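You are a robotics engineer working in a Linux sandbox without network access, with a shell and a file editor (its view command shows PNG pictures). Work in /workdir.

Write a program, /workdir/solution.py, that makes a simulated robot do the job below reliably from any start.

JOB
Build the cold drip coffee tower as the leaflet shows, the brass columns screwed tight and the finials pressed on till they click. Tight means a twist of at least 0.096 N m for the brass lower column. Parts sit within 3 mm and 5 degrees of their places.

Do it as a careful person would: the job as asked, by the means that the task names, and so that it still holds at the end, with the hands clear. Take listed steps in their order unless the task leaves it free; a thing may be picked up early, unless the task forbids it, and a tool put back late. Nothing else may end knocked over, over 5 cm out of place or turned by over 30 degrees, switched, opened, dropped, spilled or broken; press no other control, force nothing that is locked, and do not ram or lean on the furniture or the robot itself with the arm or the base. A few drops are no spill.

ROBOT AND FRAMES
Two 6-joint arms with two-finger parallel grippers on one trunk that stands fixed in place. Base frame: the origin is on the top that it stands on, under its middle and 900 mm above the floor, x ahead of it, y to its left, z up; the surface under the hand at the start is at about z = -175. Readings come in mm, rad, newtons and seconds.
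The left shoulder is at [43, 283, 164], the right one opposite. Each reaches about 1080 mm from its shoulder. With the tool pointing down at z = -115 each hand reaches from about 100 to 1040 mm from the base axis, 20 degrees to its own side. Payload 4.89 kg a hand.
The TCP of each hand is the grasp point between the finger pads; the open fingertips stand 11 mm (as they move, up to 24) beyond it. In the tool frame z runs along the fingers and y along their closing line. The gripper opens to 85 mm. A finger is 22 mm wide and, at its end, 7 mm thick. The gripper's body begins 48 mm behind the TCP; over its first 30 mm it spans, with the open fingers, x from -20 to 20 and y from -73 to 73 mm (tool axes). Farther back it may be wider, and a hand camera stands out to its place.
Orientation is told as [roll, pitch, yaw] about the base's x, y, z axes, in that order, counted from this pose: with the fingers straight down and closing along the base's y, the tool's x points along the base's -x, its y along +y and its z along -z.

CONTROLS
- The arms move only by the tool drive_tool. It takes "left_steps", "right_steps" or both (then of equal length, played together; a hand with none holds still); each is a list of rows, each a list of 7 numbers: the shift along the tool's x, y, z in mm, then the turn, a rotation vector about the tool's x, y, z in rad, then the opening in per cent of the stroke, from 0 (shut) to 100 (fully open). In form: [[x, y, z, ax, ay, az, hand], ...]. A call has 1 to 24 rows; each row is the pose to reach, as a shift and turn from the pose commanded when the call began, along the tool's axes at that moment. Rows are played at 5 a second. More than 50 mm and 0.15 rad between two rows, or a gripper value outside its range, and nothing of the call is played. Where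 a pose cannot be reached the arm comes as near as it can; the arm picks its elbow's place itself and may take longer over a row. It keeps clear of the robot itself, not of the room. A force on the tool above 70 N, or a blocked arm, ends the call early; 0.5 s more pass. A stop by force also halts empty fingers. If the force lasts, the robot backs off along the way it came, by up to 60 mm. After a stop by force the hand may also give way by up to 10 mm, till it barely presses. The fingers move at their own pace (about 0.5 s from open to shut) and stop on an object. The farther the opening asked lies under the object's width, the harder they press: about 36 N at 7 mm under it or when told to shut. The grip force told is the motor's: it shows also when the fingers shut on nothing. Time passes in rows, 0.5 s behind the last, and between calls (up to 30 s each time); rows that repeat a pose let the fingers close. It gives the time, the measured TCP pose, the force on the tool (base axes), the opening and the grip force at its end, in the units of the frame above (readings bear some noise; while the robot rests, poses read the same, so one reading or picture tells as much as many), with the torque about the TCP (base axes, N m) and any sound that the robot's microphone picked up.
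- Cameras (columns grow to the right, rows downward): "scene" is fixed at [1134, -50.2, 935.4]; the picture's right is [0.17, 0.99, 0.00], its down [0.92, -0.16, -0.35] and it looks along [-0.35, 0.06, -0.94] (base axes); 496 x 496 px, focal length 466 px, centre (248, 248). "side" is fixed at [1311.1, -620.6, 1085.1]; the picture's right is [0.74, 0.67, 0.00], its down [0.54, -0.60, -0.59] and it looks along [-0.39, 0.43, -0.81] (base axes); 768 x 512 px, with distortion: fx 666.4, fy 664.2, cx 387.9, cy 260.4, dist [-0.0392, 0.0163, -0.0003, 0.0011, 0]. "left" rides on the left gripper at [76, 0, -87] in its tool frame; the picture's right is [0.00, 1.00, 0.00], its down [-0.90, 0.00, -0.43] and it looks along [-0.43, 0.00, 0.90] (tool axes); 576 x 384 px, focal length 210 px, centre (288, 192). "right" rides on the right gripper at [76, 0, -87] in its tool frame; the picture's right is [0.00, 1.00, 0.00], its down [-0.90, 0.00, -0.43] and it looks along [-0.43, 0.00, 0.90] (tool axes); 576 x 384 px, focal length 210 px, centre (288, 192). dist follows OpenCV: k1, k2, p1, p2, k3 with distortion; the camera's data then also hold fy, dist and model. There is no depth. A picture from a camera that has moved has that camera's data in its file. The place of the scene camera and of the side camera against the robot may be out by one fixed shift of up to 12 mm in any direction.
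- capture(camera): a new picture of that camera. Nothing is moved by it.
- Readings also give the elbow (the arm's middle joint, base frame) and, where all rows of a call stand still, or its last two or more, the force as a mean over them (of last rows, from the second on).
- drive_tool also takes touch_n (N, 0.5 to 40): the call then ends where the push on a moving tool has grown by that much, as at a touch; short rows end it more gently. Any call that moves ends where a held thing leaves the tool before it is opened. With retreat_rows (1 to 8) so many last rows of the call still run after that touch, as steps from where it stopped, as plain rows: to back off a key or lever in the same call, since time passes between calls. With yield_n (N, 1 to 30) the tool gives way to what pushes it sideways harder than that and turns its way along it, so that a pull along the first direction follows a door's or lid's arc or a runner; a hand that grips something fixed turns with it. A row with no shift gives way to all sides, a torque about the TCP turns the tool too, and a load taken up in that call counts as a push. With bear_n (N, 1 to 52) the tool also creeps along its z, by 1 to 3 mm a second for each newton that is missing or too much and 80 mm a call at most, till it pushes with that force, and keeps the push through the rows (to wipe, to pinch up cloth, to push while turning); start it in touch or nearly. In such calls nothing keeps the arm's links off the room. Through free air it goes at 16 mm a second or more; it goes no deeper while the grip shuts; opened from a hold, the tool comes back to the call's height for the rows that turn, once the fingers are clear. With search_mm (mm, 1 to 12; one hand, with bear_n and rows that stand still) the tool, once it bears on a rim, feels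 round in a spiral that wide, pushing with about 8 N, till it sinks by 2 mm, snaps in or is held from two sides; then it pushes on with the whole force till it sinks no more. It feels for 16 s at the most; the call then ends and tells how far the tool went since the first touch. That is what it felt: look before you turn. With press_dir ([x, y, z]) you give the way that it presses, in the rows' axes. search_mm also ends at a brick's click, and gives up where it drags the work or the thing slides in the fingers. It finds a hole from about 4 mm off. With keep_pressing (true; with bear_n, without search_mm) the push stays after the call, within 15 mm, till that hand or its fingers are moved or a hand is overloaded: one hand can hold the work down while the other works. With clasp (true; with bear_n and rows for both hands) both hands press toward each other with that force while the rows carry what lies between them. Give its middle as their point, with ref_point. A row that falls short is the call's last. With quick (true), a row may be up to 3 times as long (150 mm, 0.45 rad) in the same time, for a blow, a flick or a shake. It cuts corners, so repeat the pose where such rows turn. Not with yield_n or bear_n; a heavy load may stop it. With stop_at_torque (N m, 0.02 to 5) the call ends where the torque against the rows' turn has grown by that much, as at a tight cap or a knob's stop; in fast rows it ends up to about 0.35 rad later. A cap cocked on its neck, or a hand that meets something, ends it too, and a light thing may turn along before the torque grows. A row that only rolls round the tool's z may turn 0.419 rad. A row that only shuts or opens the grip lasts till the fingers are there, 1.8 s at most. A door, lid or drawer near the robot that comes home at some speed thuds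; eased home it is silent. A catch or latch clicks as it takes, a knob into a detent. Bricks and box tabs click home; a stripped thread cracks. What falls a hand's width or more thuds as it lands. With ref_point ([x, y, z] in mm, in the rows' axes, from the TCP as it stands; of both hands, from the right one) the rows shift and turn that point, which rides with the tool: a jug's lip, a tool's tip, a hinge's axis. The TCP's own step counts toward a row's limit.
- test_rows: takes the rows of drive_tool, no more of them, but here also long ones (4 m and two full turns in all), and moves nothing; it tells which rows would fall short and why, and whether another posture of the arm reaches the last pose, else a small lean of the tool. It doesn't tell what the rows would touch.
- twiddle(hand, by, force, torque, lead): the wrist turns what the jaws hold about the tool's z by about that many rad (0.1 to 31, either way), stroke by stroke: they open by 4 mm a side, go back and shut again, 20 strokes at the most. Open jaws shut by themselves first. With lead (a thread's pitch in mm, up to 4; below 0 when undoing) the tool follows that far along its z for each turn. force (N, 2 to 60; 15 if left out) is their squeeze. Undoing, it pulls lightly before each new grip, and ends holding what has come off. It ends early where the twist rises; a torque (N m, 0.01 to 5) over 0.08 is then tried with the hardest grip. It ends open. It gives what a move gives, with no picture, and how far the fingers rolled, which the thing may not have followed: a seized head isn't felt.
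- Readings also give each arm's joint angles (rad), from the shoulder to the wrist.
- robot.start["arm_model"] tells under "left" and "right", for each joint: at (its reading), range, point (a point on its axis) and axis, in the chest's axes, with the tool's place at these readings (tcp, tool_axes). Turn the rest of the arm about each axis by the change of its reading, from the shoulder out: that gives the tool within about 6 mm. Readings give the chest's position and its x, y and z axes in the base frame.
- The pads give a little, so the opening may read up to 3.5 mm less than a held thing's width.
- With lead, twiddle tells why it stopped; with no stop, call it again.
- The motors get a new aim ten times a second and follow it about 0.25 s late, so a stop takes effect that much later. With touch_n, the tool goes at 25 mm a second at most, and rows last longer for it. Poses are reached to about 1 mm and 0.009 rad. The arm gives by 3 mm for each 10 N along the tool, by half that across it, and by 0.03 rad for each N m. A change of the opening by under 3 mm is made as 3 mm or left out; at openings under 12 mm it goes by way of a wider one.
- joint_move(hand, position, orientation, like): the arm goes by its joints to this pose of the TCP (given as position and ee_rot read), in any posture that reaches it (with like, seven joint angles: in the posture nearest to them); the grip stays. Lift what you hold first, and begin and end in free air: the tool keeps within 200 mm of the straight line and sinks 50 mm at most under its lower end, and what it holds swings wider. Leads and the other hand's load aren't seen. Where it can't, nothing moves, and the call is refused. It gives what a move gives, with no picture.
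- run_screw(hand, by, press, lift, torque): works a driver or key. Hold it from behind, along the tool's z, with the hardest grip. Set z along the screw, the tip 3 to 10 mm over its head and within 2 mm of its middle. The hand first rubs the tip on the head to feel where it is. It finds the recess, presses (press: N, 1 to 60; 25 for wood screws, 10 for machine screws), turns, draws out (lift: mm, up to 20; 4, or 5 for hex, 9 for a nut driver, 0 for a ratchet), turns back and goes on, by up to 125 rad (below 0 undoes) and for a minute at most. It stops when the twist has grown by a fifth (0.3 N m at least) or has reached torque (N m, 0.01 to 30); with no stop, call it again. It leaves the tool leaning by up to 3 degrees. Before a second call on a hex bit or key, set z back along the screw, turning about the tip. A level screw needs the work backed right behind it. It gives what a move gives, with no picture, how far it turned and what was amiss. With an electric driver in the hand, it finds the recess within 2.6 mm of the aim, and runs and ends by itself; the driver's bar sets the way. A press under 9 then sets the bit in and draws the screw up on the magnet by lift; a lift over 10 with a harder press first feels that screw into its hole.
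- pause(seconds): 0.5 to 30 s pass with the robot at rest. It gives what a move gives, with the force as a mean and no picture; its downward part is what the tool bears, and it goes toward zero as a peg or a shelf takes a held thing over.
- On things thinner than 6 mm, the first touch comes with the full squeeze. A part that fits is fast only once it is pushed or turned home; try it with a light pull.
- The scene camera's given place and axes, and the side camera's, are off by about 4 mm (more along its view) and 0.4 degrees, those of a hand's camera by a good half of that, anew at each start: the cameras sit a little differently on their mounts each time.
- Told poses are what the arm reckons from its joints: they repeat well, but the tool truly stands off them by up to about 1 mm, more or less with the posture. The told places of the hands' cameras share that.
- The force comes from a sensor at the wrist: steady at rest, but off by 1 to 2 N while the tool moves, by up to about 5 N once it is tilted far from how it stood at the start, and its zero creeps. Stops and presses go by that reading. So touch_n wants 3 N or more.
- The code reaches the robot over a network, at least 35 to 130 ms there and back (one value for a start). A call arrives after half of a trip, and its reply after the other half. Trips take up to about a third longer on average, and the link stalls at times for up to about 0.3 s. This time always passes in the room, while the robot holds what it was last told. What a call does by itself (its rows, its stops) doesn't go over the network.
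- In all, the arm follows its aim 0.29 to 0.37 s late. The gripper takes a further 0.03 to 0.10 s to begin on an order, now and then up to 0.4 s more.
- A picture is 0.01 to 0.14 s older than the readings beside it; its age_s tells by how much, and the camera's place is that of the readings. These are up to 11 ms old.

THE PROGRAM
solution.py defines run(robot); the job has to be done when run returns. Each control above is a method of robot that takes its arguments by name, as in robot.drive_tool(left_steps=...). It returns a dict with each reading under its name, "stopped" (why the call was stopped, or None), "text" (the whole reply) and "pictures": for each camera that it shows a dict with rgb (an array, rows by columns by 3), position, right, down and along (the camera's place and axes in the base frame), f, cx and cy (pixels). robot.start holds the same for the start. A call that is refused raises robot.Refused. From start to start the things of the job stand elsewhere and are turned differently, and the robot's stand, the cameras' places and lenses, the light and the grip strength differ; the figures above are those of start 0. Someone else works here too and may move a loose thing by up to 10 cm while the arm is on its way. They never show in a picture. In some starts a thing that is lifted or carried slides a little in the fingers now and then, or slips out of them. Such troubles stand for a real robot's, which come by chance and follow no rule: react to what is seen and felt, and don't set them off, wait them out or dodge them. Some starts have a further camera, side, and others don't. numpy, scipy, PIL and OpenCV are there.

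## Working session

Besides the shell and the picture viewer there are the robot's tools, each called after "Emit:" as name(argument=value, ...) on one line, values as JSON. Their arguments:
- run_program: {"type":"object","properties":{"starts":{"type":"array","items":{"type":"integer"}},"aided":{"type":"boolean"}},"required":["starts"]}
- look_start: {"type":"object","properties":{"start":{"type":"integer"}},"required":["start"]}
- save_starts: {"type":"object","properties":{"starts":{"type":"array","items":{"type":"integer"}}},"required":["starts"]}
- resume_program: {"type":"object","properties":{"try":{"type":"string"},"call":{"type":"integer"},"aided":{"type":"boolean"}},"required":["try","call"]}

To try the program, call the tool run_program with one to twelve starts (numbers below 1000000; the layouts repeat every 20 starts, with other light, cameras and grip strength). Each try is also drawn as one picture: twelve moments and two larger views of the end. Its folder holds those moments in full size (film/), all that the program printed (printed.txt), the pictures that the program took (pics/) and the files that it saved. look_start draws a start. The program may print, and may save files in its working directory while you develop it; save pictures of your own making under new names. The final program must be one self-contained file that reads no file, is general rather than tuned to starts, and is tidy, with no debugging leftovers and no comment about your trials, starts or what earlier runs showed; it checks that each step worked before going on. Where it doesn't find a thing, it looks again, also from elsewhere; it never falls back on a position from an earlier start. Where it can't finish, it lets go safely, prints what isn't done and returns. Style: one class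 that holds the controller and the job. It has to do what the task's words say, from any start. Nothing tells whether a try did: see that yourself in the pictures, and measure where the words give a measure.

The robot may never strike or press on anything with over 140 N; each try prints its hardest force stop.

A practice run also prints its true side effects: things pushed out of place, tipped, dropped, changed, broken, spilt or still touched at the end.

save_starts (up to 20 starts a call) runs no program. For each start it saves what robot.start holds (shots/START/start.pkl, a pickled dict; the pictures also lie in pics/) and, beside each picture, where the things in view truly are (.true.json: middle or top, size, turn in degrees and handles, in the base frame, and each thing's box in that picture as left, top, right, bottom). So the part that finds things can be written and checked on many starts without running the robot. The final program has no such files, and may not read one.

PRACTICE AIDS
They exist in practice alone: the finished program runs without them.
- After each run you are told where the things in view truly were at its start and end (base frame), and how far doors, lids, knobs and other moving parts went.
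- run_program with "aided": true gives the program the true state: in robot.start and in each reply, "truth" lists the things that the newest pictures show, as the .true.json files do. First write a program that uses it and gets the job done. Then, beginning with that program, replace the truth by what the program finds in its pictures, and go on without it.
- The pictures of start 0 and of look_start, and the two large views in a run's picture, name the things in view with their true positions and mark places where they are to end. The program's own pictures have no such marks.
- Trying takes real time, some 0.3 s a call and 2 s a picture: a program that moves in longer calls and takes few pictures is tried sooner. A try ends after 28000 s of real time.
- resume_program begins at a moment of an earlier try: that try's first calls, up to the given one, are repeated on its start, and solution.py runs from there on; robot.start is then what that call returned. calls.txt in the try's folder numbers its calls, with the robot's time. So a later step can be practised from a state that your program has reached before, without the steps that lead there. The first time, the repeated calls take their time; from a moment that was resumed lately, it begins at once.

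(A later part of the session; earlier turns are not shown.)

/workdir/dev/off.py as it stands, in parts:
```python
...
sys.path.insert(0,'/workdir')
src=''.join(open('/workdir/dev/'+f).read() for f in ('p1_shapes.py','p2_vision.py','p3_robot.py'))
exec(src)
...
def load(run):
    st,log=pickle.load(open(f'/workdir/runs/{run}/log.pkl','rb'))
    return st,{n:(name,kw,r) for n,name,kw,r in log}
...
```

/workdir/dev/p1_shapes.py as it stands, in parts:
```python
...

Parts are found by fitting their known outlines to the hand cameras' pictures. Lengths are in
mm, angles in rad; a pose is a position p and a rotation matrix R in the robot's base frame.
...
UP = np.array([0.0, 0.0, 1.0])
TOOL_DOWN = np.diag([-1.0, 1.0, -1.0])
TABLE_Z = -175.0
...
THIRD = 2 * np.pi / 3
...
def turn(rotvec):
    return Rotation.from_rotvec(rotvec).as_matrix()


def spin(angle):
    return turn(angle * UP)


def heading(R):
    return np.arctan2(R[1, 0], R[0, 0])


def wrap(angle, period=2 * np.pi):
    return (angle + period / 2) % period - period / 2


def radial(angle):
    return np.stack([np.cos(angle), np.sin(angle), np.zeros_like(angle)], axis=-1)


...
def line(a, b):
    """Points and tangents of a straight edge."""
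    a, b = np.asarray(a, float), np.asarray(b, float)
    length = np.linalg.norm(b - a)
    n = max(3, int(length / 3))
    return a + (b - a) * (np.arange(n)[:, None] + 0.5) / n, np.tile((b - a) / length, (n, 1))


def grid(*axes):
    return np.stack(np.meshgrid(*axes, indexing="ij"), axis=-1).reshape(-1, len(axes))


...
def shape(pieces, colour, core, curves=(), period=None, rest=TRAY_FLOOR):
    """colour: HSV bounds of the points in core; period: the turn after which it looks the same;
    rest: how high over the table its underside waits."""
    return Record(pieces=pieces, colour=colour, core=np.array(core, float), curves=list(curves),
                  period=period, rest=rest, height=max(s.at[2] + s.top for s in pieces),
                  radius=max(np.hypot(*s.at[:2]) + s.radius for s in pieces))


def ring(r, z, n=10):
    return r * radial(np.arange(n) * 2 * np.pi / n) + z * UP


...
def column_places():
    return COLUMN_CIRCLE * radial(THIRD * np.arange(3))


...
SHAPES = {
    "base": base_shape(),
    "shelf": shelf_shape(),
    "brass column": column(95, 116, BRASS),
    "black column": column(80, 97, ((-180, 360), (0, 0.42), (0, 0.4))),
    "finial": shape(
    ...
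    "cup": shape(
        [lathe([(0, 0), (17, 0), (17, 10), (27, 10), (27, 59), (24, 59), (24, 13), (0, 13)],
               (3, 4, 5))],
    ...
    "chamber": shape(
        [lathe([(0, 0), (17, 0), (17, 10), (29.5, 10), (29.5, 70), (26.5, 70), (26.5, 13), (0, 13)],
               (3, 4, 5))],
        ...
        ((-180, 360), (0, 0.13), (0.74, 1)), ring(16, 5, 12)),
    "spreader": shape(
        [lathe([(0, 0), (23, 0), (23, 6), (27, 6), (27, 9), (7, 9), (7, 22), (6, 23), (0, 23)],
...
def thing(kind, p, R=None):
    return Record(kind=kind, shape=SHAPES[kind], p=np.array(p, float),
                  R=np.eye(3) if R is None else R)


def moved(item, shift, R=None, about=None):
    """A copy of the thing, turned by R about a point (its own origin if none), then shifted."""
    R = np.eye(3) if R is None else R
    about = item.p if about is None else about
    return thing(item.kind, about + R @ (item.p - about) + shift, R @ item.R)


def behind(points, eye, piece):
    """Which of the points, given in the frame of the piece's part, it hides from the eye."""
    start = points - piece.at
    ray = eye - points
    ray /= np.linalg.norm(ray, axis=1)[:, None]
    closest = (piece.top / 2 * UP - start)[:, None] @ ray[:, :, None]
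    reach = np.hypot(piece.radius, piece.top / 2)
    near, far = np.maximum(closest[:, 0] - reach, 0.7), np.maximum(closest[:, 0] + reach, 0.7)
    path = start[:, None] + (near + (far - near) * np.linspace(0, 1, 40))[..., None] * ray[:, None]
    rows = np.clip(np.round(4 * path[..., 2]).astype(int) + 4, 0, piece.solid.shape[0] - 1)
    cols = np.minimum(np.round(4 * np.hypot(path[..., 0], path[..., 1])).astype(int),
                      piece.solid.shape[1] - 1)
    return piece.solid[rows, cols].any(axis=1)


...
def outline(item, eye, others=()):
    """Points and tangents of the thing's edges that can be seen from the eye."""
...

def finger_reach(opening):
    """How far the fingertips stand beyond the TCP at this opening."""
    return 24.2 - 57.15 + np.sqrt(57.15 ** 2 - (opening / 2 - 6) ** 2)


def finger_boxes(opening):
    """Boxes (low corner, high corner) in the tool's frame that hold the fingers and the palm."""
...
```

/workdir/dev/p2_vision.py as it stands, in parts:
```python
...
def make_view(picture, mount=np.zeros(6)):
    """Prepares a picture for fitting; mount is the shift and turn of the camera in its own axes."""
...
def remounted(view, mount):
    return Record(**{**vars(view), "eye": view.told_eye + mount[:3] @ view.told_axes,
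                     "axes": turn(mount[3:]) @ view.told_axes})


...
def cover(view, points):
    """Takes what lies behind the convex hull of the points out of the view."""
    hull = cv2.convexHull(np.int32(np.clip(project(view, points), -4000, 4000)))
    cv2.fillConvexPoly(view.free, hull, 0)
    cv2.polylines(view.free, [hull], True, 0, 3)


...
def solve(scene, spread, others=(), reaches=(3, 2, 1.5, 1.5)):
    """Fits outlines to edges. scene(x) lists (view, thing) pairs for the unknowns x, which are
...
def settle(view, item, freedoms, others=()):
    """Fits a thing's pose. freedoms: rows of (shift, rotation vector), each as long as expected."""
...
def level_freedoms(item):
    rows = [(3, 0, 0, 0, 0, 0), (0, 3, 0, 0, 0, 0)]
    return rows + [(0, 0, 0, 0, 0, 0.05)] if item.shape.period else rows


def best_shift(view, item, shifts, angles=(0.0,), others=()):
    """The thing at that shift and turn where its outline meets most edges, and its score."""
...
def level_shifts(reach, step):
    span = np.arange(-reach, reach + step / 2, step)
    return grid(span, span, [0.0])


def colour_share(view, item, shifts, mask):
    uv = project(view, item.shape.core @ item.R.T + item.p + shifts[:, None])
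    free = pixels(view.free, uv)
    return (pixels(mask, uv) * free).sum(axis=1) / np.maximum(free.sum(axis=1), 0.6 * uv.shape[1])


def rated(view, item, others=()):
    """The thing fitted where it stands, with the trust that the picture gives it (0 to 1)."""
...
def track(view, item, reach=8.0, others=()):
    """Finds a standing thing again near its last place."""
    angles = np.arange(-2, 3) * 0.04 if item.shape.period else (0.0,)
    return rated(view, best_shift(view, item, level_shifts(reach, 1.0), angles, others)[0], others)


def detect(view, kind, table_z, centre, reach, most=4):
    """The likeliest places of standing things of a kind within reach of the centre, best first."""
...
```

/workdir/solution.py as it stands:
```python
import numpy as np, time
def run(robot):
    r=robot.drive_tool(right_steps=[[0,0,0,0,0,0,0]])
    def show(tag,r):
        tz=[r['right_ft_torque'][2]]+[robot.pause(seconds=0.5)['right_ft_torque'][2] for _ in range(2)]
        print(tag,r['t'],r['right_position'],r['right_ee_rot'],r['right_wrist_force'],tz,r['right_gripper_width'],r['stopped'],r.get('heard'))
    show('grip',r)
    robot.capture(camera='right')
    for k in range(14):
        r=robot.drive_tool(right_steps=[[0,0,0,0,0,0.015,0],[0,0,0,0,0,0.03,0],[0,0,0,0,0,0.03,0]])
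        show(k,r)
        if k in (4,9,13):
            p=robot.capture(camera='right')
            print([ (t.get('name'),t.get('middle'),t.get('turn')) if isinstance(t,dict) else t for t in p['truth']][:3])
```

```bash
cd /workdir/dev; cp p1_shapes.py p1_old.txt; cp p3_robot.py p3_old.txt
python3 - <<'EOF'
s=open('p1_shapes.py').read()
s=s.replace("(0, 0), (17, 0), (17, 10), (27, 10), (27, 59), (24, 59), (24, 13), (0, 13)","(0, 0), (17, 0), (17, 12), (26.3, 12), (27, 59), (24, 59), (24, 17), (0, 17)")
s=s.replace("(0, 0), (17, 0), (17, 10), (29.5, 10), (29.5, 70), (26.5, 70), (26.5, 13), (0, 13)","(0, 0), (17, 0), (17, 12), (29.5, 12), (29.5, 70), (26.5, 70), (26.5, 17), (0, 17)")
s=s.replace("""    return thing(item.kind, about + R @ (item.p - about) + shift, R @ item.R)
""","""    return Record(**{**vars(item), "p": about + R @ (item.p - about) + shift, "R": R @ item.R})
""")
s=s.replace('''def finger_reach(opening):''','''def merged(items, eye):
    """One rigid thing made of all the edges of the items that can be seen from the eye."""
    origin = items[0].p
    edges = [outline(item, eye, without(items, item)) for item in items]
    form = Record(pieces=[], curves=[(points - origin, tangents) for points, tangents in edges],
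                  period=2 * np.pi)
    return Record(shape=form, p=origin, R=np.eye(3))


def finger_reach(opening):''')
s=s.replace('''def behind(points''','''def without(items, item):
    return [other for other in items if other is not item]


def behind(points''')
open('p1_shapes.py','w').write(s)
s=open('p2_vision.py').read()
s=s.replace('''def colour_share(''','''def follow(view, item, reach, others=()):
    """Fits a standing thing near its last place. Returns it and the share of it that was met."""
    angles = np.arange(-2, 3) * 0.03 if item.shape.period else (0.0,)
    item = best_shift(view, item, level_shifts(reach, 1.0), angles, others)[0]
    return settle(view, item, level_freedoms(item), others)


def colour_share(''')
open('p2_vision.py','w').write(s)
EOF
cat > p3_robot.py <<'EOF'

# ---------------------------------------------------------------- the job

LENS = np.array([75.7, 0.0, -87.4])
LENS_AXES = np.array([[0, 1, 0], [-0.90264, 0, -0.43039], [-0.43039, 0, 0.90264]])
LENS_BOX = ((52, -24, -110), (102, 24, -62))
STROKE = 85.0
SIDE = {"left": 1, "right": -1}
OTHER = {"left": "right", "right": "left"}
TWIST = 0.15
THREAD_PITCH = 1.1
TRUSTED = 0.55
SEATED = 5.5
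NUDGES = ((0, 0), (0, 0), (1.5, 0), (-1.5, 0), (0, 1.5), (0, -1.5))


def handling(hand, width, depth, entry, release=10.0, offset=0.0):
    """width, depth: what the fingers span and how far under the part's top their tips go;
    entry: how high over its seat the part can first touch; release: how far the fingers open;
    offset: the grip's distance from the part's axis."""
    return Record(hand=hand, width=width, depth=depth, entry=entry, release=release, offset=offset)


HANDLING = {
    "brass column": handling("right", 17.6, 55, 12),
    "carafe": handling("left", 42, 10, 7),
    "funnel": handling("right", 47, 9, 9, release=8),
    "shelf": handling("left", 26, 9, 21, release=8, offset=28.0),
    "cup": handling("left", 54, 22, 12),
    "filter": handling("right", 12, 12, 42, release=4),
    "spreader": handling("right", 14, 12, 7),
    "black column": handling("right", 17.6, 50, 14),
    "finial": handling("right", 18.6, 15, 10),
    "chamber": handling("left", 59, 22, 12),
    "valve": handling("left", 11.6, 14, 53, release=5),
    "lid": handling("right", 18, 12, 7),
}

# Each step: the part, the earlier steps that carry it (0 is the base), its height over their
# undersides, and which of the base's three studs it takes, if any.
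LEAFLET = (
    [("brass column", [0], 20, k) for k in range(3)]
    + [("carafe", [0], 20, None), ("funnel", [4], 57, None), ("shelf", [1, 2, 3], 95, None),
       ("cup", [6], -4, None), ("filter", [7], 17, None), ("spreader", [7], 53, None)]
    + [("black column", [k], 103, None) for k in (1, 2, 3)]
    + [("shelf", [10, 11, 12], 80, None)]
    + [("finial", [k], 88, None) for k in (10, 11, 12)]
    + [("chamber", [13], -4, None), ("valve", [17], 17, None), ("lid", [17], 64, None)]
)


def tool_down(yaw, pitch=0.0):
    return spin(yaw) @ turn([0, pitch, 0]) @ TOOL_DOWN


def yaw_of(R):
    return heading(R @ TOOL_DOWN)


def at_height(p, z):
    return np.array([p[0], p[1], z])


def top_of(item):
    return item.p[2] + item.shape.height


def clearance(p, R, opening, posts):
    """The least gap between a downward hand and upright posts, given as (x, y, radius, top)."""
    if not len(posts):
        return np.inf
    posts = np.array(posts)
    local = (posts[:, [0, 1, 3]] - p) @ R
    boxes = np.concatenate([finger_boxes(opening), [LENS_BOX]])[:, :, None]
    aside = np.maximum(np.maximum(boxes[:, 0] - local, local - boxes[:, 1])[..., :2], 0)
    return np.maximum(np.linalg.norm(aside, axis=2) - posts[:, 2],
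                      4 * (local[:, 2] - boxes[:, 1, :, 2])).min()


def posts_of(items):
    """Upright posts (x, y, radius, top) that hold the things."""
    posts = []
    for item in items:
        for piece in item.shape.pieces:
            for r, z in piece.section[piece.section[:, 0] > 0]:
                x, y, top = item.p + item.R @ (piece.at + z * UP)
                posts.append((x, y, r, top))
    return posts


def cover_thing(view, item):
    for piece in item.shape.pieces:
        hull = np.vstack([ring(r, z, 16) for r, z in piece.section]) + piece.at
        cover(view, hull @ item.R.T + item.p)


class TowerBuilder:
    """Drives the two arms and builds the tower."""

    def __init__(self, robot):
        self.robot = robot
        self.state = robot.start
        self.sounds = ""
        self.aim = {hand: self.pose(hand) for hand in SIDE}
        self.opening = {hand: STROKE for hand in SIDE}
        self.mount = {hand: np.zeros(6) for hand in SIDE}
        self.table_z = TABLE_Z
        self.loose = []
        self.tower = []
        self.rim = []
        self.held = None
        self.origin = None

    # ------------------------------------------------------------ moving

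    def act(self, control, **arguments):
        self.state = control(**arguments)
        self.sounds += str(self.state.get("heard", ""))
        return self.state["stopped"]

    def pose(self, hand):
        R = Rotation.from_euler("xyz", self.state[hand + "_ee_rot"]).as_matrix() @ TOOL_DOWN
        return np.array(self.state[hand + "_position"], float), R

    def width(self, hand):
        return self.state[hand + "_gripper_width"]

    def push(self, hand):
        return self.state[hand + "_wrist_force"][2]

    def drive(self, hand, stops, opening=None, pace=45.0, hold=0, **options):
        """Moves through poses (p, R) in straight lines. Returns why it stopped early, or None."""
        if opening is not None:
            self.opening[hand] = float(np.clip(opening, 0, STROKE))
        path, (p0, R0) = [], self.aim[hand]
        for p, R in stops:
            swing = Rotation.from_matrix(R0.T @ R).as_rotvec()
            n = int(np.ceil(max(1, np.linalg.norm(p - p0) / pace, np.linalg.norm(swing) / 0.145)))
            path += [(p0 + (p - p0) * k / n, R0 @ turn(swing * k / n)) for k in range(1, n + 1)]
            p0, R0 = p, R
        path += path[-1:] * hold
        while path:
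            part, path = path[:24], path[24:]
            p0, R0 = self.aim[hand]
            rows = [[*((p - p0) @ R0).tolist(), *Rotation.from_matrix(R0.T @ R).as_rotvec().tolist(),
                     100 * self.opening[hand] / STROKE] for p, R in part]
            stop = self.act(self.robot.drive_tool, **{hand + "_steps": rows}, **options)
            if not stop and np.linalg.norm(self.pose(hand)[0] - part[-1][0]) > 25:
                stop = "out of reach"
            self.aim[hand] = self.pose(hand) if stop else part[-1]
            if stop:
                return stop
        return None

    def rise(self, hand, height, **options):
        p, R = self.aim[hand]
        return self.drive(hand, [(at_height(p, height), R)], **options)

    def grip(self, hand, opening):
        self.drive(hand, [self.aim[hand]], opening)

    def travel(self, hand, p, R, over, **options):
        """Goes to a pose by way of the height over, turning the wrist through its middle."""
        start, start_R = self.aim[hand]
        level = max(over, min(start[2], p[2]))
        first, last = (at_height(q, max(q[2], level)) for q in (start, p))
        halfway = (yaw_of(start_R) + yaw_of(R)) / 2
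        stops = [(first, start_R)] if first[2] > start[2] + 1 else []
        if abs(yaw_of(start_R) - halfway) > 1.2:
            stops.append(((first + last) / 2, tool_down(halfway)))
        stops.append((last, R))
        if last[2] > p[2]:
            stops.append((p, R))
        return self.drive(hand, stops, **options)

    def press(self, hand, force, floor):
        """Pushes straight down in short steps, making up for the arm's give, until it bears
        the force, is down to the floor or has heard a click. Then it lets the push go."""
        (anchor, upright), rest = self.pose(hand), self.push(hand)
        self.sounds = ""
        for _ in range(20):
            (here, R), (p, aimed) = self.pose(hand), self.aim[hand]
            print("     press", (here - anchor).round(1), (p - anchor).round(1), np.round(self.state[hand + "_ee_rot"], 3), self.state[hand + "_wrist_force"], self.sounds)  # DBG
            if self.push(hand) - rest > force or here[2] < floor or "click" in self.sounds:
                break
            if self.drive(hand, [(p + at_height(anchor - here, -2.0), upright @ R.T @ aimed)], hold=1):
                break
        unloaded = self.pose(hand)[0][2] + 0.3
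        self.drive(hand, [(at_height(anchor, unloaded), upright)], pace=5, hold=1)

    def skyline(self):
        """The height of the tallest thing on the table."""
        return max([self.table_z + 125] + [top_of(item) for item in self.tower])

    def park(self, hand):
        p = np.array([660.0, SIDE[hand] * 430.0, 120.0])
        if np.linalg.norm(self.aim[hand][0] - p) > 5:
            self.travel(hand, p, tool_down(0), self.skyline() + 50)

    # ------------------------------------------------------------ seeing

    def look(self, hand):
        """A picture by the hand's camera, with the gripper covered and the tool's pose."""
        view = make_view(self.robot.capture(camera=hand)["pictures"][hand], self.mount[hand])
        view.R = view.told_axes.T @ LENS_AXES
        view.p = view.told_eye - view.R @ LENS
        self.aim[hand] = view.p, view.R
        for low, high in finger_boxes(self.width(hand)):
            cover(view, grid(*zip(low, high)) @ view.R.T + view.p)
        return view

    def look_from(self, hand, eye, yaw=0.0, pitch=0.0):
        R = tool_down(yaw, pitch)
        p = eye - R @ LENS
        self.travel(hand, p, R, min(self.skyline() + 40, max(p[2], self.aim[hand][0][2])),
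                    opening=STROKE, hold=1)
        return self.look(hand)

    def lookouts(self, hand):
        """Camera places from which to search the table, the hand's own side first."""
        height = max(self.table_z + 340, self.skyline() + 150)
        return [np.array([x, SIDE[hand] * y, height])
                for x, y in ((660, 310), (720, 400), (660, 60), (560, 450), (780, 200), (500, 250))]

    def find_base(self, hand):
        for eye in self.lookouts(hand)[2:] + self.lookouts(hand)[:2]:
            view = self.look_from(hand, eye)
            found = detect(view, "base", self.table_z, eye + [50, 0, 0], 240, 3)
            if found and found[0].trust > TRUSTED:
                return found[0], view
        raise RuntimeError("the base is not to be seen")

    def calibrate(self, hand):
        """Finds the base, and from several views of it how the hand's camera sits."""
        side = SIDE[hand]
        for _ in range(3):
            base, view = self.find_base(hand)
            views = [view]
            for yaw, pitch, back, height in ((-1.1 * side, 0, 25, 185), (0, 0.3, 65, 200),
                                             (0, -0.5, 120, 190), (1.1 * side, 0, 25, 185)):
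                views.append(self.look_from(hand, base.p - back * radial(yaw) + height * UP, yaw, pitch))
            base = track(views[-1], base)

            def scene(x):
                item = moved(base, x[6:9], spin(x[9]))
                return [(remounted(view, x[:6]), item) for view in views]

            spread = [2.5] * 3 + [0.005] * 3 + [5, 5, 0.7 if self.tower else 3, 0.05]
            x, share = solve(scene, spread, reaches=(6, 4, 3, 2, 1.5, 1.5))
            print(hand, "calibrated", x.round(4), share)  # DBG
            if share > 0.75:
                self.mount[hand] = x[:6]
                if not self.tower:
                    self.table_z = base.p[2] + x[8]
                self.tower = [scene(x)[0][1]]
                self.tower[0].p[2] = self.table_z
                return
        raise RuntimeError("the base could not be measured")

    def wanted(self, hand):
        """How many things of each kind the hand has still to fetch."""
        kinds = [step[0] for step in LEAFLET[len(self.tower) - 1:] if HANDLING[step[0]].hand == hand]
        return {kind: kinds.count(kind) for kind in kinds}

    def forget(self, hand):
        self.loose = [item for item in self.loose if HANDLING[item.kind].hand != hand]

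    def survey(self, hand, eye):
        """Looks for all that the hand has still to fetch, and notes where it stands."""
        view = self.look_from(hand, eye)
        for item in self.tower:
            cover_thing(view, item)
        wanted, seen = self.wanted(hand), []
        found = [item for kind, count in wanted.items()
                 for item in detect(view, kind, self.table_z, eye + [50, 0, 0], 230, count + 3)]
        for item in sorted(found, key=lambda item: -item.trust - item.shape.height / 1000):
            if item.trust > 0.45 and wanted[item.kind]:
                item = rated(view, item)
                if item.trust > 0.45:
                    wanted[item.kind] -= 1
                    seen.append(item)
                    cover_thing(view, item)
        self.forget(hand)
        self.loose += seen
        print("survey", hand, [(i.kind, i.p[:2].round(1).tolist(), round(float(i.trust), 2)) for i in seen])  # DBG
        if hand == "right":
            self.note_rim(view)

    def note_rim(self, view):
        """Notes the rim of the green tray, which stands in the way of low grips."""
        green = cv2.inRange(view.hsv, (62, 0.12, 0.3), (140, 0.55, 1))
        blobs, _ = cv2.findContours(green, cv2.RETR_EXTERNAL, cv2.CHAIN_APPROX_NONE)
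        self.rim = []
        if blobs:
            uv = cv2.convexHull(max(blobs, key=cv2.contourArea))[:, 0]
            rays = np.column_stack([(uv - view.centre) / view.f, np.ones(len(uv))]) @ view.axes
            top = self.table_z + 14
            corners = view.eye + rays * (top - view.eye[2]) / rays[:, 2:]
            for a, b in zip(corners, np.roll(corners, 1, axis=0)):
                if np.linalg.norm(a - b) > 1:
                    self.rim += [(x, y, 7.0, top) for x, y, _ in line(a, b)[0]]

    def find(self, hand, kind):
        """A loose thing of this kind, the one nearest to the base."""
        for eye in [None] + self.lookouts(hand):
            if eye is not None:
                self.survey(hand, eye)
            known = [item for item in self.loose if item.kind == kind]
            if known:
                return min(known, key=lambda item: np.linalg.norm(item.p - self.tower[0].p))
        raise RuntimeError(f"no {kind} is to be seen")

    def follow_tower(self, view):
        """Moves the whole known tower to where the view shows it. Returns whether it does."""
        whole = merged(self.tower, view.eye)
        seen, share = follow(view, whole, 5)
        print("  tower", (seen.p - whole.p).round(1), round(heading(seen.R), 3), round(share, 2))  # DBG
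        if share > 0.45:
            self.tower = [moved(item, seen.p - whole.p, seen.R, whole.p) for item in self.tower]
        return share > 0.45

    def follow_part(self, view, k):
        """Measures anew where a part of the tower stands. Returns whether it was seen."""
        item, share = follow(view, self.tower[k], 2, without(self.tower, self.tower[k]))
        print("  part", item.kind, item.p.round(1), (item.p - self.tower[k].p)[:2].round(1), round(heading(item.R), 3), round(share, 2))  # DBG
        if share > 0.45:
            self.tower[k] = item
        return share > 0.45

    def measure_held(self, view, sliding):
        """Measures how the held part lies in the tool's frame: just after the grip its height
        is known, later on it may have slid along the pads."""
        x, y, z = view.R.T
        item = moved(self.held, view.p, view.R, np.zeros(3))
        none = np.zeros(3)
        if sliding:
            shifts = grid(np.arange(-1, 1.1, 1.0), [0.0], np.arange(-4, 14.1, 1.0))
            freedoms = [(*0.5 * x, *none), (*4 * z, *none)]
        else:
            shifts = grid(np.arange(-3, 3.1, 1.0), [0.0], [0.0])
            freedoms = [(*2 * x, *none)]
        freedoms += [(*0.3 * y, *none), (*none, *0.005 * y)]
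        if item.shape.period:
            freedoms += [(*none, *0.03 * z), (*none, *0.005 * x)]
        item, share = settle(view, best_shift(view, item, shifts @ view.R.T)[0], freedoms)
        cover_thing(view, item)
        held = moved(item, -view.p @ view.R, view.R.T, np.zeros(3))
        print("  held", held.p.round(1), "was", self.held.p.round(1), "tilt", np.degrees(Rotation.from_matrix(held.R @ self.held.R.T).as_rotvec()).round(1), round(share, 2))  # DBG
        if share > 0.5:
            self.held = held

    # ------------------------------------------------------------ taking a part

    def holds(self, hand):
        return self.width(hand) > HANDLING[self.held.kind].width - 4

    def grasps(self, item):
        """Tool poses (p, R) that grip the thing from above."""
        how = HANDLING[item.kind]
        top = item.p + (item.shape.height - how.depth + finger_reach(how.width)) * UP
        if not how.offset:
            return [(top, tool_down(yaw)) for yaw in np.radians(np.arange(-90, 90, 5))]
        gaps = heading(item.R) + THIRD * (np.arange(3) + 0.5)
        return [(top + how.offset * radial(gap), tool_down(wrap(gap + np.pi / 2, np.pi))) for gap in gaps]

    def best_grasp(self, item, opening, posts, yaw=0.0):
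        def merit(grasp):
            return min(clearance(*grasp, opening, posts), 10.0) - 2 * abs(yaw_of(grasp[1]) - yaw)

        return max(self.grasps(item), key=merit)

    def pick(self, hand, kind):
        """Takes a part and lifts it a little. Returns whether the hand holds it."""
        how = HANDLING[kind]
        opening = how.width + 15
        item = self.find(hand, kind)
        self.loose = without(self.loose, item)
        posts = posts_of(self.loose + self.tower) + self.rim
        p, R = self.best_grasp(item, opening, posts)
        near = [top for x, y, r, top in posts if np.hypot(x - p[0], y - p[1]) < r + 75]
        hover = max(near + [top_of(item) + 12]) + 15 + finger_reach(opening)
        self.travel(hand, at_height(p, hover), R, self.skyline() + 45, opening=opening, hold=1)
        item = track(self.look(hand), item, others=self.loose)
        print("pick", kind, item.p.round(1), round(float(item.trust), 2), "yaw", round(yaw_of(R), 2), "clear", round(clearance(p, R, opening, posts), 1))  # DBG
        if item.trust < TRUSTED:
            return False
        p, R = self.best_grasp(item, opening, posts, yaw_of(R))
        if (self.drive(hand, [(at_height(p, hover), R), (p + (how.depth + 6) * UP, R)], pace=30)
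                or self.drive(hand, [(p, R)], pace=5, touch_n=5)):
            self.rise(hand, hover)
            return False
        self.grip(hand, 0)
        print("  width", self.width(hand))  # DBG
        if abs(self.width(hand) - how.width) < 4:
            view = self.look(hand)
            self.origin = view.p, view.R
            self.held = moved(item, -view.p @ view.R, view.R.T, np.zeros(3))
            self.held.p[1] = np.round(self.held.p[1] / how.offset) * how.offset if how.offset else 0.0
            self.measure_held(view, sliding=False)
            if not self.rise(hand, p[2] + 20, pace=10) and self.holds(hand):
                return True
        self.held = None
        self.grip(hand, opening)
        self.rise(hand, max(hover, self.aim[hand][0][2]))
        return False

    # ------------------------------------------------------------ putting it in place

    def seat(self, step):
        """The part of a step as it is to stand."""
        kind, carriers, height, stud = step
        under = [self.tower[k] for k in carriers]
        p = np.mean([item.p for item in under], axis=0) + height * UP
        if len(under) == 3:
            bearings = np.array([np.arctan2(*(item.p - p)[1::-1]) for item in under])
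            return thing(kind, p, spin(np.angle(np.exp(3j * bearings).sum()) / 3))
        return thing(kind, p if stud is None else p + under[0].R @ column_places()[stud])

    def placing_pose(self, seat, yaw):
        """The tool pose, near this yaw, that brings the held part to its seat."""
        R = tool_down(yaw)
        if seat.shape.period:
            R = spin(wrap(heading(seat.R) - heading(R @ self.held.R), seat.shape.period)) @ R
        return seat.p - R @ self.held.p, R

    def carry(self, hand, step):
        """Brings the held part to hover over its seat. Returns whether it is still held."""
        how, seat = HANDLING[step[0]], self.seat(step)
        posts = posts_of([item for k, item in enumerate(self.tower) if k not in step[1]])

        def merit(pose):
            return min(clearance(*pose, how.width + how.release, posts), 12.0) - 2 * abs(yaw_of(pose[1]))

        p, R = max((self.placing_pose(seat, yaw) for yaw in np.radians(np.arange(-60, 61, 5))), key=merit)
        hang = p[2] - seat.p[2]
        hover = max(max(map(top_of, self.tower)) + 15, seat.p[2] + how.entry + 40) + hang
        stop = self.travel(hand, at_height(p, hover), R, self.skyline() + 20 + hang, pace=35, hold=1)
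        print("place", step[0], stop, self.width(hand), "yaw", round(yaw_of(R), 2), "clear", round(clearance(p, R, how.width + how.release, posts), 1))  # DBG
        return self.holds(hand)

    def lower(self, hand, step, nudge):
        """Lowers the hovering part onto its seat. Returns how high over it the part stays."""
        how, (here, R) = HANDLING[step[0]], self.aim[hand]
        p, R = self.placing_pose(self.seat(step), yaw_of(R))
        p = p + R[:, :2] @ nudge
        stop = self.drive(hand, [(at_height(p, here[2]), R), (p + (how.entry + 6) * UP, R)], pace=30)
        if not stop and how.entry > 25:
            stop = self.drive(hand, [(p + 14 * UP, R)], pace=4, touch_n=4)
        if not stop:
            stop = self.drive(hand, [(p - 8 * UP, R)], pace=2, touch_n=4)
        gap = self.pose(hand)[0][2] - p[2]
        print("  touch", bool(stop), (self.pose(hand)[0] - p).round(1), self.state[hand + "_wrist_force"])  # DBG
        if self.holds(hand) and step[0] not in ("brass column", "finial") and 2 < gap < how.entry - 2:
            self.press(hand, 10, p[2] + 0.5)
            gap = self.pose(hand)[0][2] - p[2]
        return gap

    def screw(self, hand, gap):
        """Screws the held column down and tight. Returns whether it is both."""
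        floor = self.pose(hand)[0][2] - gap
        for _ in range(4):
            stop = self.act(self.robot.twiddle, hand=hand, by=25, force=20, torque=TWIST, lead=THREAD_PITCH)
            self.aim[hand], self.opening[hand] = self.pose(hand), self.width(hand)
            print("  twiddle", self.state["fingers rolled"], stop, round(self.pose(hand)[0][2] - floor, 1))  # DBG
            if stop:
                return "torque asked" in stop and self.pose(hand)[0][2] < floor + 2
        return False

    def fasten(self, hand, kind, gap):
        """Makes fast a part that touches down this high over its seat. Returns whether it sits."""
        if kind == "brass column":
            return gap < 7 and self.screw(hand, gap)
        if kind == "finial" and gap < 8:
            self.press(hand, 52, self.pose(hand)[0][2] - gap - 4)
            return "click" in self.sounds
        return gap < SEATED

    def place(self, hand, step):
        """Sets the held part in its place and lets go of it. Returns whether it sits there."""
        kind, carriers = step[:2]
        for nudge in NUDGES:
            if not self.carry(hand, step):
                return False
            view = self.look(hand)
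            self.measure_held(view, sliding=True)
            self.follow_tower(view)
            for k in carriers:
                self.follow_part(view, k)
            hover = view.p[2]
            gap = self.lower(hand, step, nudge)
            if self.holds(hand) and self.fasten(hand, kind, gap):
                break
            self.rise(hand, hover, pace=15)
        else:
            raise RuntimeError(f"the {kind} does not go into its place")
        how, seat = HANDLING[kind], self.seat(step)
        self.grip(hand, how.width + how.release)
        print("  open", self.width(hand))  # DBG
        self.held = None
        clear = max(map(top_of, self.tower + [seat])) + 8 + finger_reach(how.width)
        self.rise(hand, clear, pace=10)
        self.rise(hand, clear + 25, opening=STROKE, hold=1)
        view = self.look(hand)
        self.tower.append(seat)
        self.follow_tower(view)
        self.follow_part(view, len(self.tower) - 1)
        return True

    def fit(self, step):
        """Does one step of the leaflet, beginning anew where the part is missed or lost."""
        hand = HANDLING[step[0]].hand
        self.park(OTHER[hand])
        for _ in range(6):
            if self.pick(hand, step[0]) and self.place(hand, step):
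                return
            self.held = None
            self.forget(hand)
        raise RuntimeError(f"the {step[0]} could not be brought to its place")

    def build(self):
        for hand in ("right", "left") if not self.tower else ():
            self.park(OTHER[hand])
            self.calibrate(hand)
        for step in LEAFLET[len(self.tower) - 1:]:
            self.fit(step)
        for hand in SIDE:
            self.park(hand)


def run(robot):
    TowerBuilder(robot).build()
EOF
cat > devfoot.py <<'EOF'


# ================================================================ development harness
import pickle as _pk, time as _tm, traceback as _tb, sys as _sys
class _Proxy:
    def __init__(s, r):
        s._r = r; s.start = r.start; s.Refused = r.Refused; s.n = _N0; s.log = []; s.truth = {}
    def __getattr__(s, name):
        f = getattr(s._r, name)
        def call(**kw):
            r = f(**kw); s.n += 1
            s.log.append((s.n, name, kw, r))
            extra = [l for l in r['text'].split('\n') if not l.startswith(('left', 'right', 'chest', 't:', 'fingers rolled', 'strokes')) and name != 'capture' and 'changed by as much' not in l]
            if extra: print('      #%d' % s.n, name, [e[:130] for e in extra])
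            if name == 'capture': print('      pic #%d' % s.n)
            return r
        return call
def run(robot):
    px = _Proxy(robot); b = TowerBuilder(px); t0 = _tm.time(); c0 = _tm.process_time()
    if _RESUME:
        vars(b).update(_pk.load(open(_RESUME, 'rb')))
        for t in b.loose + b.tower: t.shape = SHAPES[t.kind]
    old = b.fit
    def fit(*a, **k):
        st = {k: v for k, v in vars(b).items() if k not in ('robot', 'fit', 'state')}
        _pk.dump(st, open('state%d.pkl' % px.n, 'wb'))
        print('--- step', len(b.tower), 'call', px.n, 't', b.state['t'], 'real %.0f cpu %.0f' % (_tm.time() - t0, _tm.process_time() - c0))
        if _STOP and len(b.tower) > _STOP: raise SystemError('dev stop')
        return old(*a, **k)
    b.fit = fit
    try:
        b.build()
    except Exception:
        _tb.print_exc(file=_sys.stdout)
    print('--- end call', px.n, 'real %.0f' % (_tm.time() - t0), _tm.ctime(t0), _tm.ctime())
    _pk.dump((robot.start, px.log), open('log.pkl', 'wb'))
EOF
cat > mk.sh <<'EOF'
#!/bin/bash
# mk.sh [final | dev | resume RUN CALL]   (env STOP=n stops after step n)
cd /workdir/dev
cat p1_shapes.py p2_vision.py p3_robot.py > ../solution.py
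case "$1" in
 final) sed -i '/# DBG$/d' ../solution.py;;
 dev) printf "\n_N0 = 0\n_RESUME = None\n_STOP = ${STOP:-0}\n" >> ../solution.py; cat devfoot.py >> ../solution.py;;
 resume) printf "\n_N0 = $3\n_RESUME = '/workdir/runs/$2/state$3.pkl'\n_STOP = ${STOP:-0}\n" >> ../solution.py; cat devfoot.py >> ../solution.py;;
esac
python3 -c "import ast;ast.parse(open('../solution.py').read())"
EOF
./mk.sh dev; python3 -m pyflakes ../solution.py 2>&1 | head
```

```text
python3.13: No module named pyflakes
```

```bash
cd /workdir; cat > dev/mock.py <<'EOF'
"""crash test: a fake robot that follows rows and shows the nearest logged picture"""
import sys,os,pickle,numpy as np
run_=sys.argv[1]
os.makedirs('/tmp/mock',exist_ok=True); os.chdir('/tmp/mock')
exec(open('/workdir/solution.py').read())
st,log=pickle.load(open(f'/workdir/runs/{run_}/log.pkl','rb'))
class Fake:
    class Refused(Exception): pass
    def __init__(s):
        s.start=st; s.S={k:v for k,v in st.items() if k not in('pictures','truth','arm_model')}; s.last=0
        s.P={h:(np.array(st[h+'_position']),TOOL_DOWN.copy()) for h in SIDE}
    def rep(s,**e):
        for h in SIDE:
            s.S[h+'_position']=s.P[h][0].tolist(); s.S[h+'_ee_rot']=Rotation.from_matrix(s.P[h][1]@TOOL_DOWN).as_euler('xyz').tolist()
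        return {**s.S,'stopped':None,'text':'',**e}
    def drive_tool(s,**kw):
        for h in SIDE:
            if h+'_steps' in kw:
                r=np.array(kw[h+'_steps'][-1]); p,R=s.P[h]; s.P[h]=(p+R@r[:3],R@turn(r[3:6]))
                w=r[6]*.85
                if w==0: w=s.S[h+'_gripper_width']-(15 if s.shut!=h else 0); s.shut=h
                else: s.shut=None
                s.S[h+'_gripper_width']=w
        return s.rep(heard='click')
    shut=None
    def twiddle(s,**kw): return s.rep(**{'stopped':'torque asked','fingers rolled':18})
    def pause(s,**kw): return s.rep()
    def capture(s,camera):
        eye=s.P[camera][0]+s.P[camera][1]@LENS
        c=[(np.linalg.norm(np.array(r['pictures'][camera]['position'])-eye)+30*np.linalg.norm(np.array(r['pictures'][camera]['right'])-s.P[camera][1][:,1])+0.5*abs(n-s.last),n,r) for n,name,kw,r in log if name=='capture' and kw['camera']==camera]
        _,s.last,r=min(c,key=lambda t:t[0]); return r
run(Fake())
EOF
timeout 500 python3 dev/mock.py 006_start0 2>&1 | grep -v 'pic #' | grep -v heard | head -90
```

```text
      #1 drive_tool ['']
      #2 drive_tool ['']
      #4 drive_tool ['']
      #6 drive_tool ['']
      #8 drive_tool ['']
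      #10 drive_tool ['']
right calibrated [-8.940e-01 -1.972e-01 -8.823e-01  1.200e-03 -1.600e-03 -4.000e-04
 -6.985e-01  6.410e-02  8.239e-01  1.100e-03] 0.9059334298118669
      #12 drive_tool ['']
      #13 drive_tool ['']
      #15 drive_tool ['']
      #17 drive_tool ['']
      #19 drive_tool ['']
      #21 drive_tool ['']
left calibrated [ 1.9675e+00  1.2340e-01 -1.4895e+00 -1.6000e-03  2.2000e-03  0.0000e+00
 -1.7659e+00  3.0000e-04 -1.0580e-01 -2.0000e-03] 0.9088397790055248
--- step 1 call 22 t 0.0 real 4 cpu 4
      #23 drive_tool ['']
      #24 drive_tool ['']
survey right [('brass column', [604.5, -424.7], 0.91), ('brass column', [604.9, -254.8], 0.89), ('black column', [674.5, -424.9], 0.9), ('funnel', [731.5, -371.0], 0.94), ('brass column', [604.6, -339.7], 0.84), ('black column', [674.7, -339.8], 0.82), ('finial', [640.7, -294.9], 0.85), ('spreader', [819.8, -340.2], 0.83), ('finial', [749.7, -250.0], 0.83), ('filter', [819.5, -425.2], 0.81), ('finial', [689.7, -292.9], 0.82), ('black column', [674.8, -254.8], 0.73), ('lid', [819.3, -255.4], 0.8)]
      #26 drive_tool ['']
pick brass column [ 604.7 -254.9 -170.2] 0.85 yaw 0.0 clear 23.9
      #28 drive_tool ['']
      #29 drive_tool ['']
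      #30 drive_tool ['']
  width 17.6
  held [  0.8  -0.5 166.9] was [  0.9   0.  166.9] tilt [ 0.  -0.1  0. ] 0.92
      #32 drive_tool ['']
      #33 drive_tool ['']
      #34 drive_tool ['']
      #35 drive_tool ['']
survey right [('brass column', [604.5, -424.7], 0.91), ('brass column', [604.9, -254.8], 0.89), ('black column', [674.5, -424.9], 0.9), ('funnel', [731.5, -371.0], 0.94), ('brass column', [604.6, -339.7], 0.84), ('black column', [674.7, -339.8], 0.82), ('finial', [640.7, -294.9], 0.85), ('spreader', [819.8, -340.2], 0.83), ('finial', [749.7, -250.0], 0.83), ('filter', [819.5, -425.2], 0.81), ('finial', [689.7, -292.9], 0.82), ('black column', [674.8, -254.8], 0.73), ('lid', [819.3, -255.4], 0.8)]
      #37 drive_tool ['']
pick brass column [ 604.7 -254.9 -170.2] 0.85 yaw 0.0 clear 23.9
      #39 drive_tool ['']
      #40 drive_tool ['']
      #41 drive_tool ['']
  width 17.6
  held [  0.8  -0.5 166.9] was [  0.9   0.  166.9] tilt [ 0.  -0.1  0. ] 0.92
      #43 drive_tool ['']
      #44 drive_tool ['']
      #45 drive_tool ['']
      #46 drive_tool ['']
survey right [('brass column', [604.5, -424.7], 0.91), ('brass column', [604.9, -254.8], 0.89), ('black column', [674.5, -424.9], 0.9), ('funnel', [731.5, -371.0], 0.94), ('brass column', [604.6, -339.7], 0.84), ('black column', [674.7, -339.8], 0.82), ('finial', [640.7, -294.9], 0.85), ('spreader', [819.8, -340.2], 0.83), ('finial', [749.7, -250.0], 0.83), ('filter', [819.5, -425.2], 0.81), ('finial', [689.7, -292.9], 0.82), ('black column', [674.8, -254.8], 0.73), ('lid', [819.3, -255.4], 0.8)]
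      #48 drive_tool ['']
pick brass column [ 604.7 -254.9 -170.2] 0.85 yaw 0.0 clear 23.9
      #50 drive_tool ['']
      #51 drive_tool ['']
      #52 drive_tool ['']
  width 17.6
  held [  0.8  -0.5 166.9] was [  0.9   0.  166.9] tilt [ 0.  -0.1  0. ] 0.92
      #54 drive_tool ['']
      #55 drive_tool ['']
      #56 drive_tool ['']
      #57 drive_tool ['']
survey right [('brass column', [604.5, -424.7], 0.91), ('brass column', [604.9, -254.8], 0.89), ('black column', [674.5, -424.9], 0.9), ('funnel', [731.5, -371.0], 0.94), ('brass column', [604.6, -339.7], 0.84), ('black column', [674.7, -339.8], 0.82), ('finial', [640.7, -294.9], 0.85), ('spreader', [819.8, -340.2], 0.83), ('finial', [749.7, -250.0], 0.83), ('filter', [819.5, -425.2], 0.81), ('finial', [689.7, -292.9], 0.82), ('black column', [674.8, -254.8], 0.73), ('lid', [819.3, -255.4], 0.8)]
      #59 drive_tool ['']
pick brass column [ 604.7 -254.9 -170.2] 0.85 yaw 0.0 clear 23.9
      #61 drive_tool ['']
      #62 drive_tool ['']
      #63 drive_tool ['']
  width 17.6
  held [  0.8  -0.5 166.9] was [  0.9   0.  166.9] tilt [ 0.  -0.1  0. ] 0.92
      #65 drive_tool ['']
      #66 drive_tool ['']
      #67 drive_tool ['']
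      #68 drive_tool ['']
survey right [('brass column', [604.5, -424.7], 0.91), ('brass column', [604.9, -254.8], 0.89), ('black column', [674.5, -424.9], 0.9), ('funnel', [731.5, -371.0], 0.94), ('brass column', [604.6, -339.7], 0.84), ('black column', [674.7, -339.8], 0.82), ('finial', [640.7, -294.9], 0.85), ('spreader', [819.8, -340.2], 0.83), ('finial', [749.7, -250.0], 0.83), ('filter', [819.5, -425.2], 0.81), ('finial', [689.7, -292.9], 0.82), ('black column', [674.8, -254.8], 0.73), ('lid', [819.3, -255.4], 0.8)]
      #70 drive_tool ['']
pick brass column [ 604.7 -254.9 -170.2] 0.85 yaw 0.0 clear 23.9
      #72 drive_tool ['']
      #73 drive_tool ['']
      #74 drive_tool ['']
  width 17.6
  held [  0.8  -0.5 166.9] was [  0.9   0.  166.9] tilt [ 0.  -0.1  0. ] 0.92
      #76 drive_tool ['']
      #77 drive_tool ['']
      #78 drive_tool ['']
      #79 drive_tool ['']
survey right [('brass column', [604.5, -424.7], 0.91), ('brass column', [604.9, -254.8], 0.89), ('black column', [674.5, -424.9], 0.9), ('funnel', [731.5, -371.0], 0.94), ('brass column', [604.6, -339.7], 0.84), ('black column', [674.7, -339.8], 0.82), ('finial', [640.7, -294.9], 0.85), ('spreader', [819.8, -340.2], 0.83), ('finial', [749.7, -250.0], 0.83), ('filter', [819.5, -425.2], 0.81), ('finial', [689.7, -292.9], 0.82), ('black column', [674.8, -254.8], 0.73), ('lid', [819.3, -255.4], 0.8)]
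      #81 drive_tool ['']
pick brass column [ 604.7 -254.9 -170.2] 0.85 yaw 0.0 clear 23.9
      #83 drive_tool ['']
      #84 drive_tool ['']
      #85 drive_tool ['']
  width 17.6
  held [  0.8  -0.5 166.9] was [  0.9   0.  166.9] tilt [ 0.  -0.1  0. ] 0.92
      #87 drive_tool ['']
      #88 drive_tool ['']
      #89 drive_tool ['']
```

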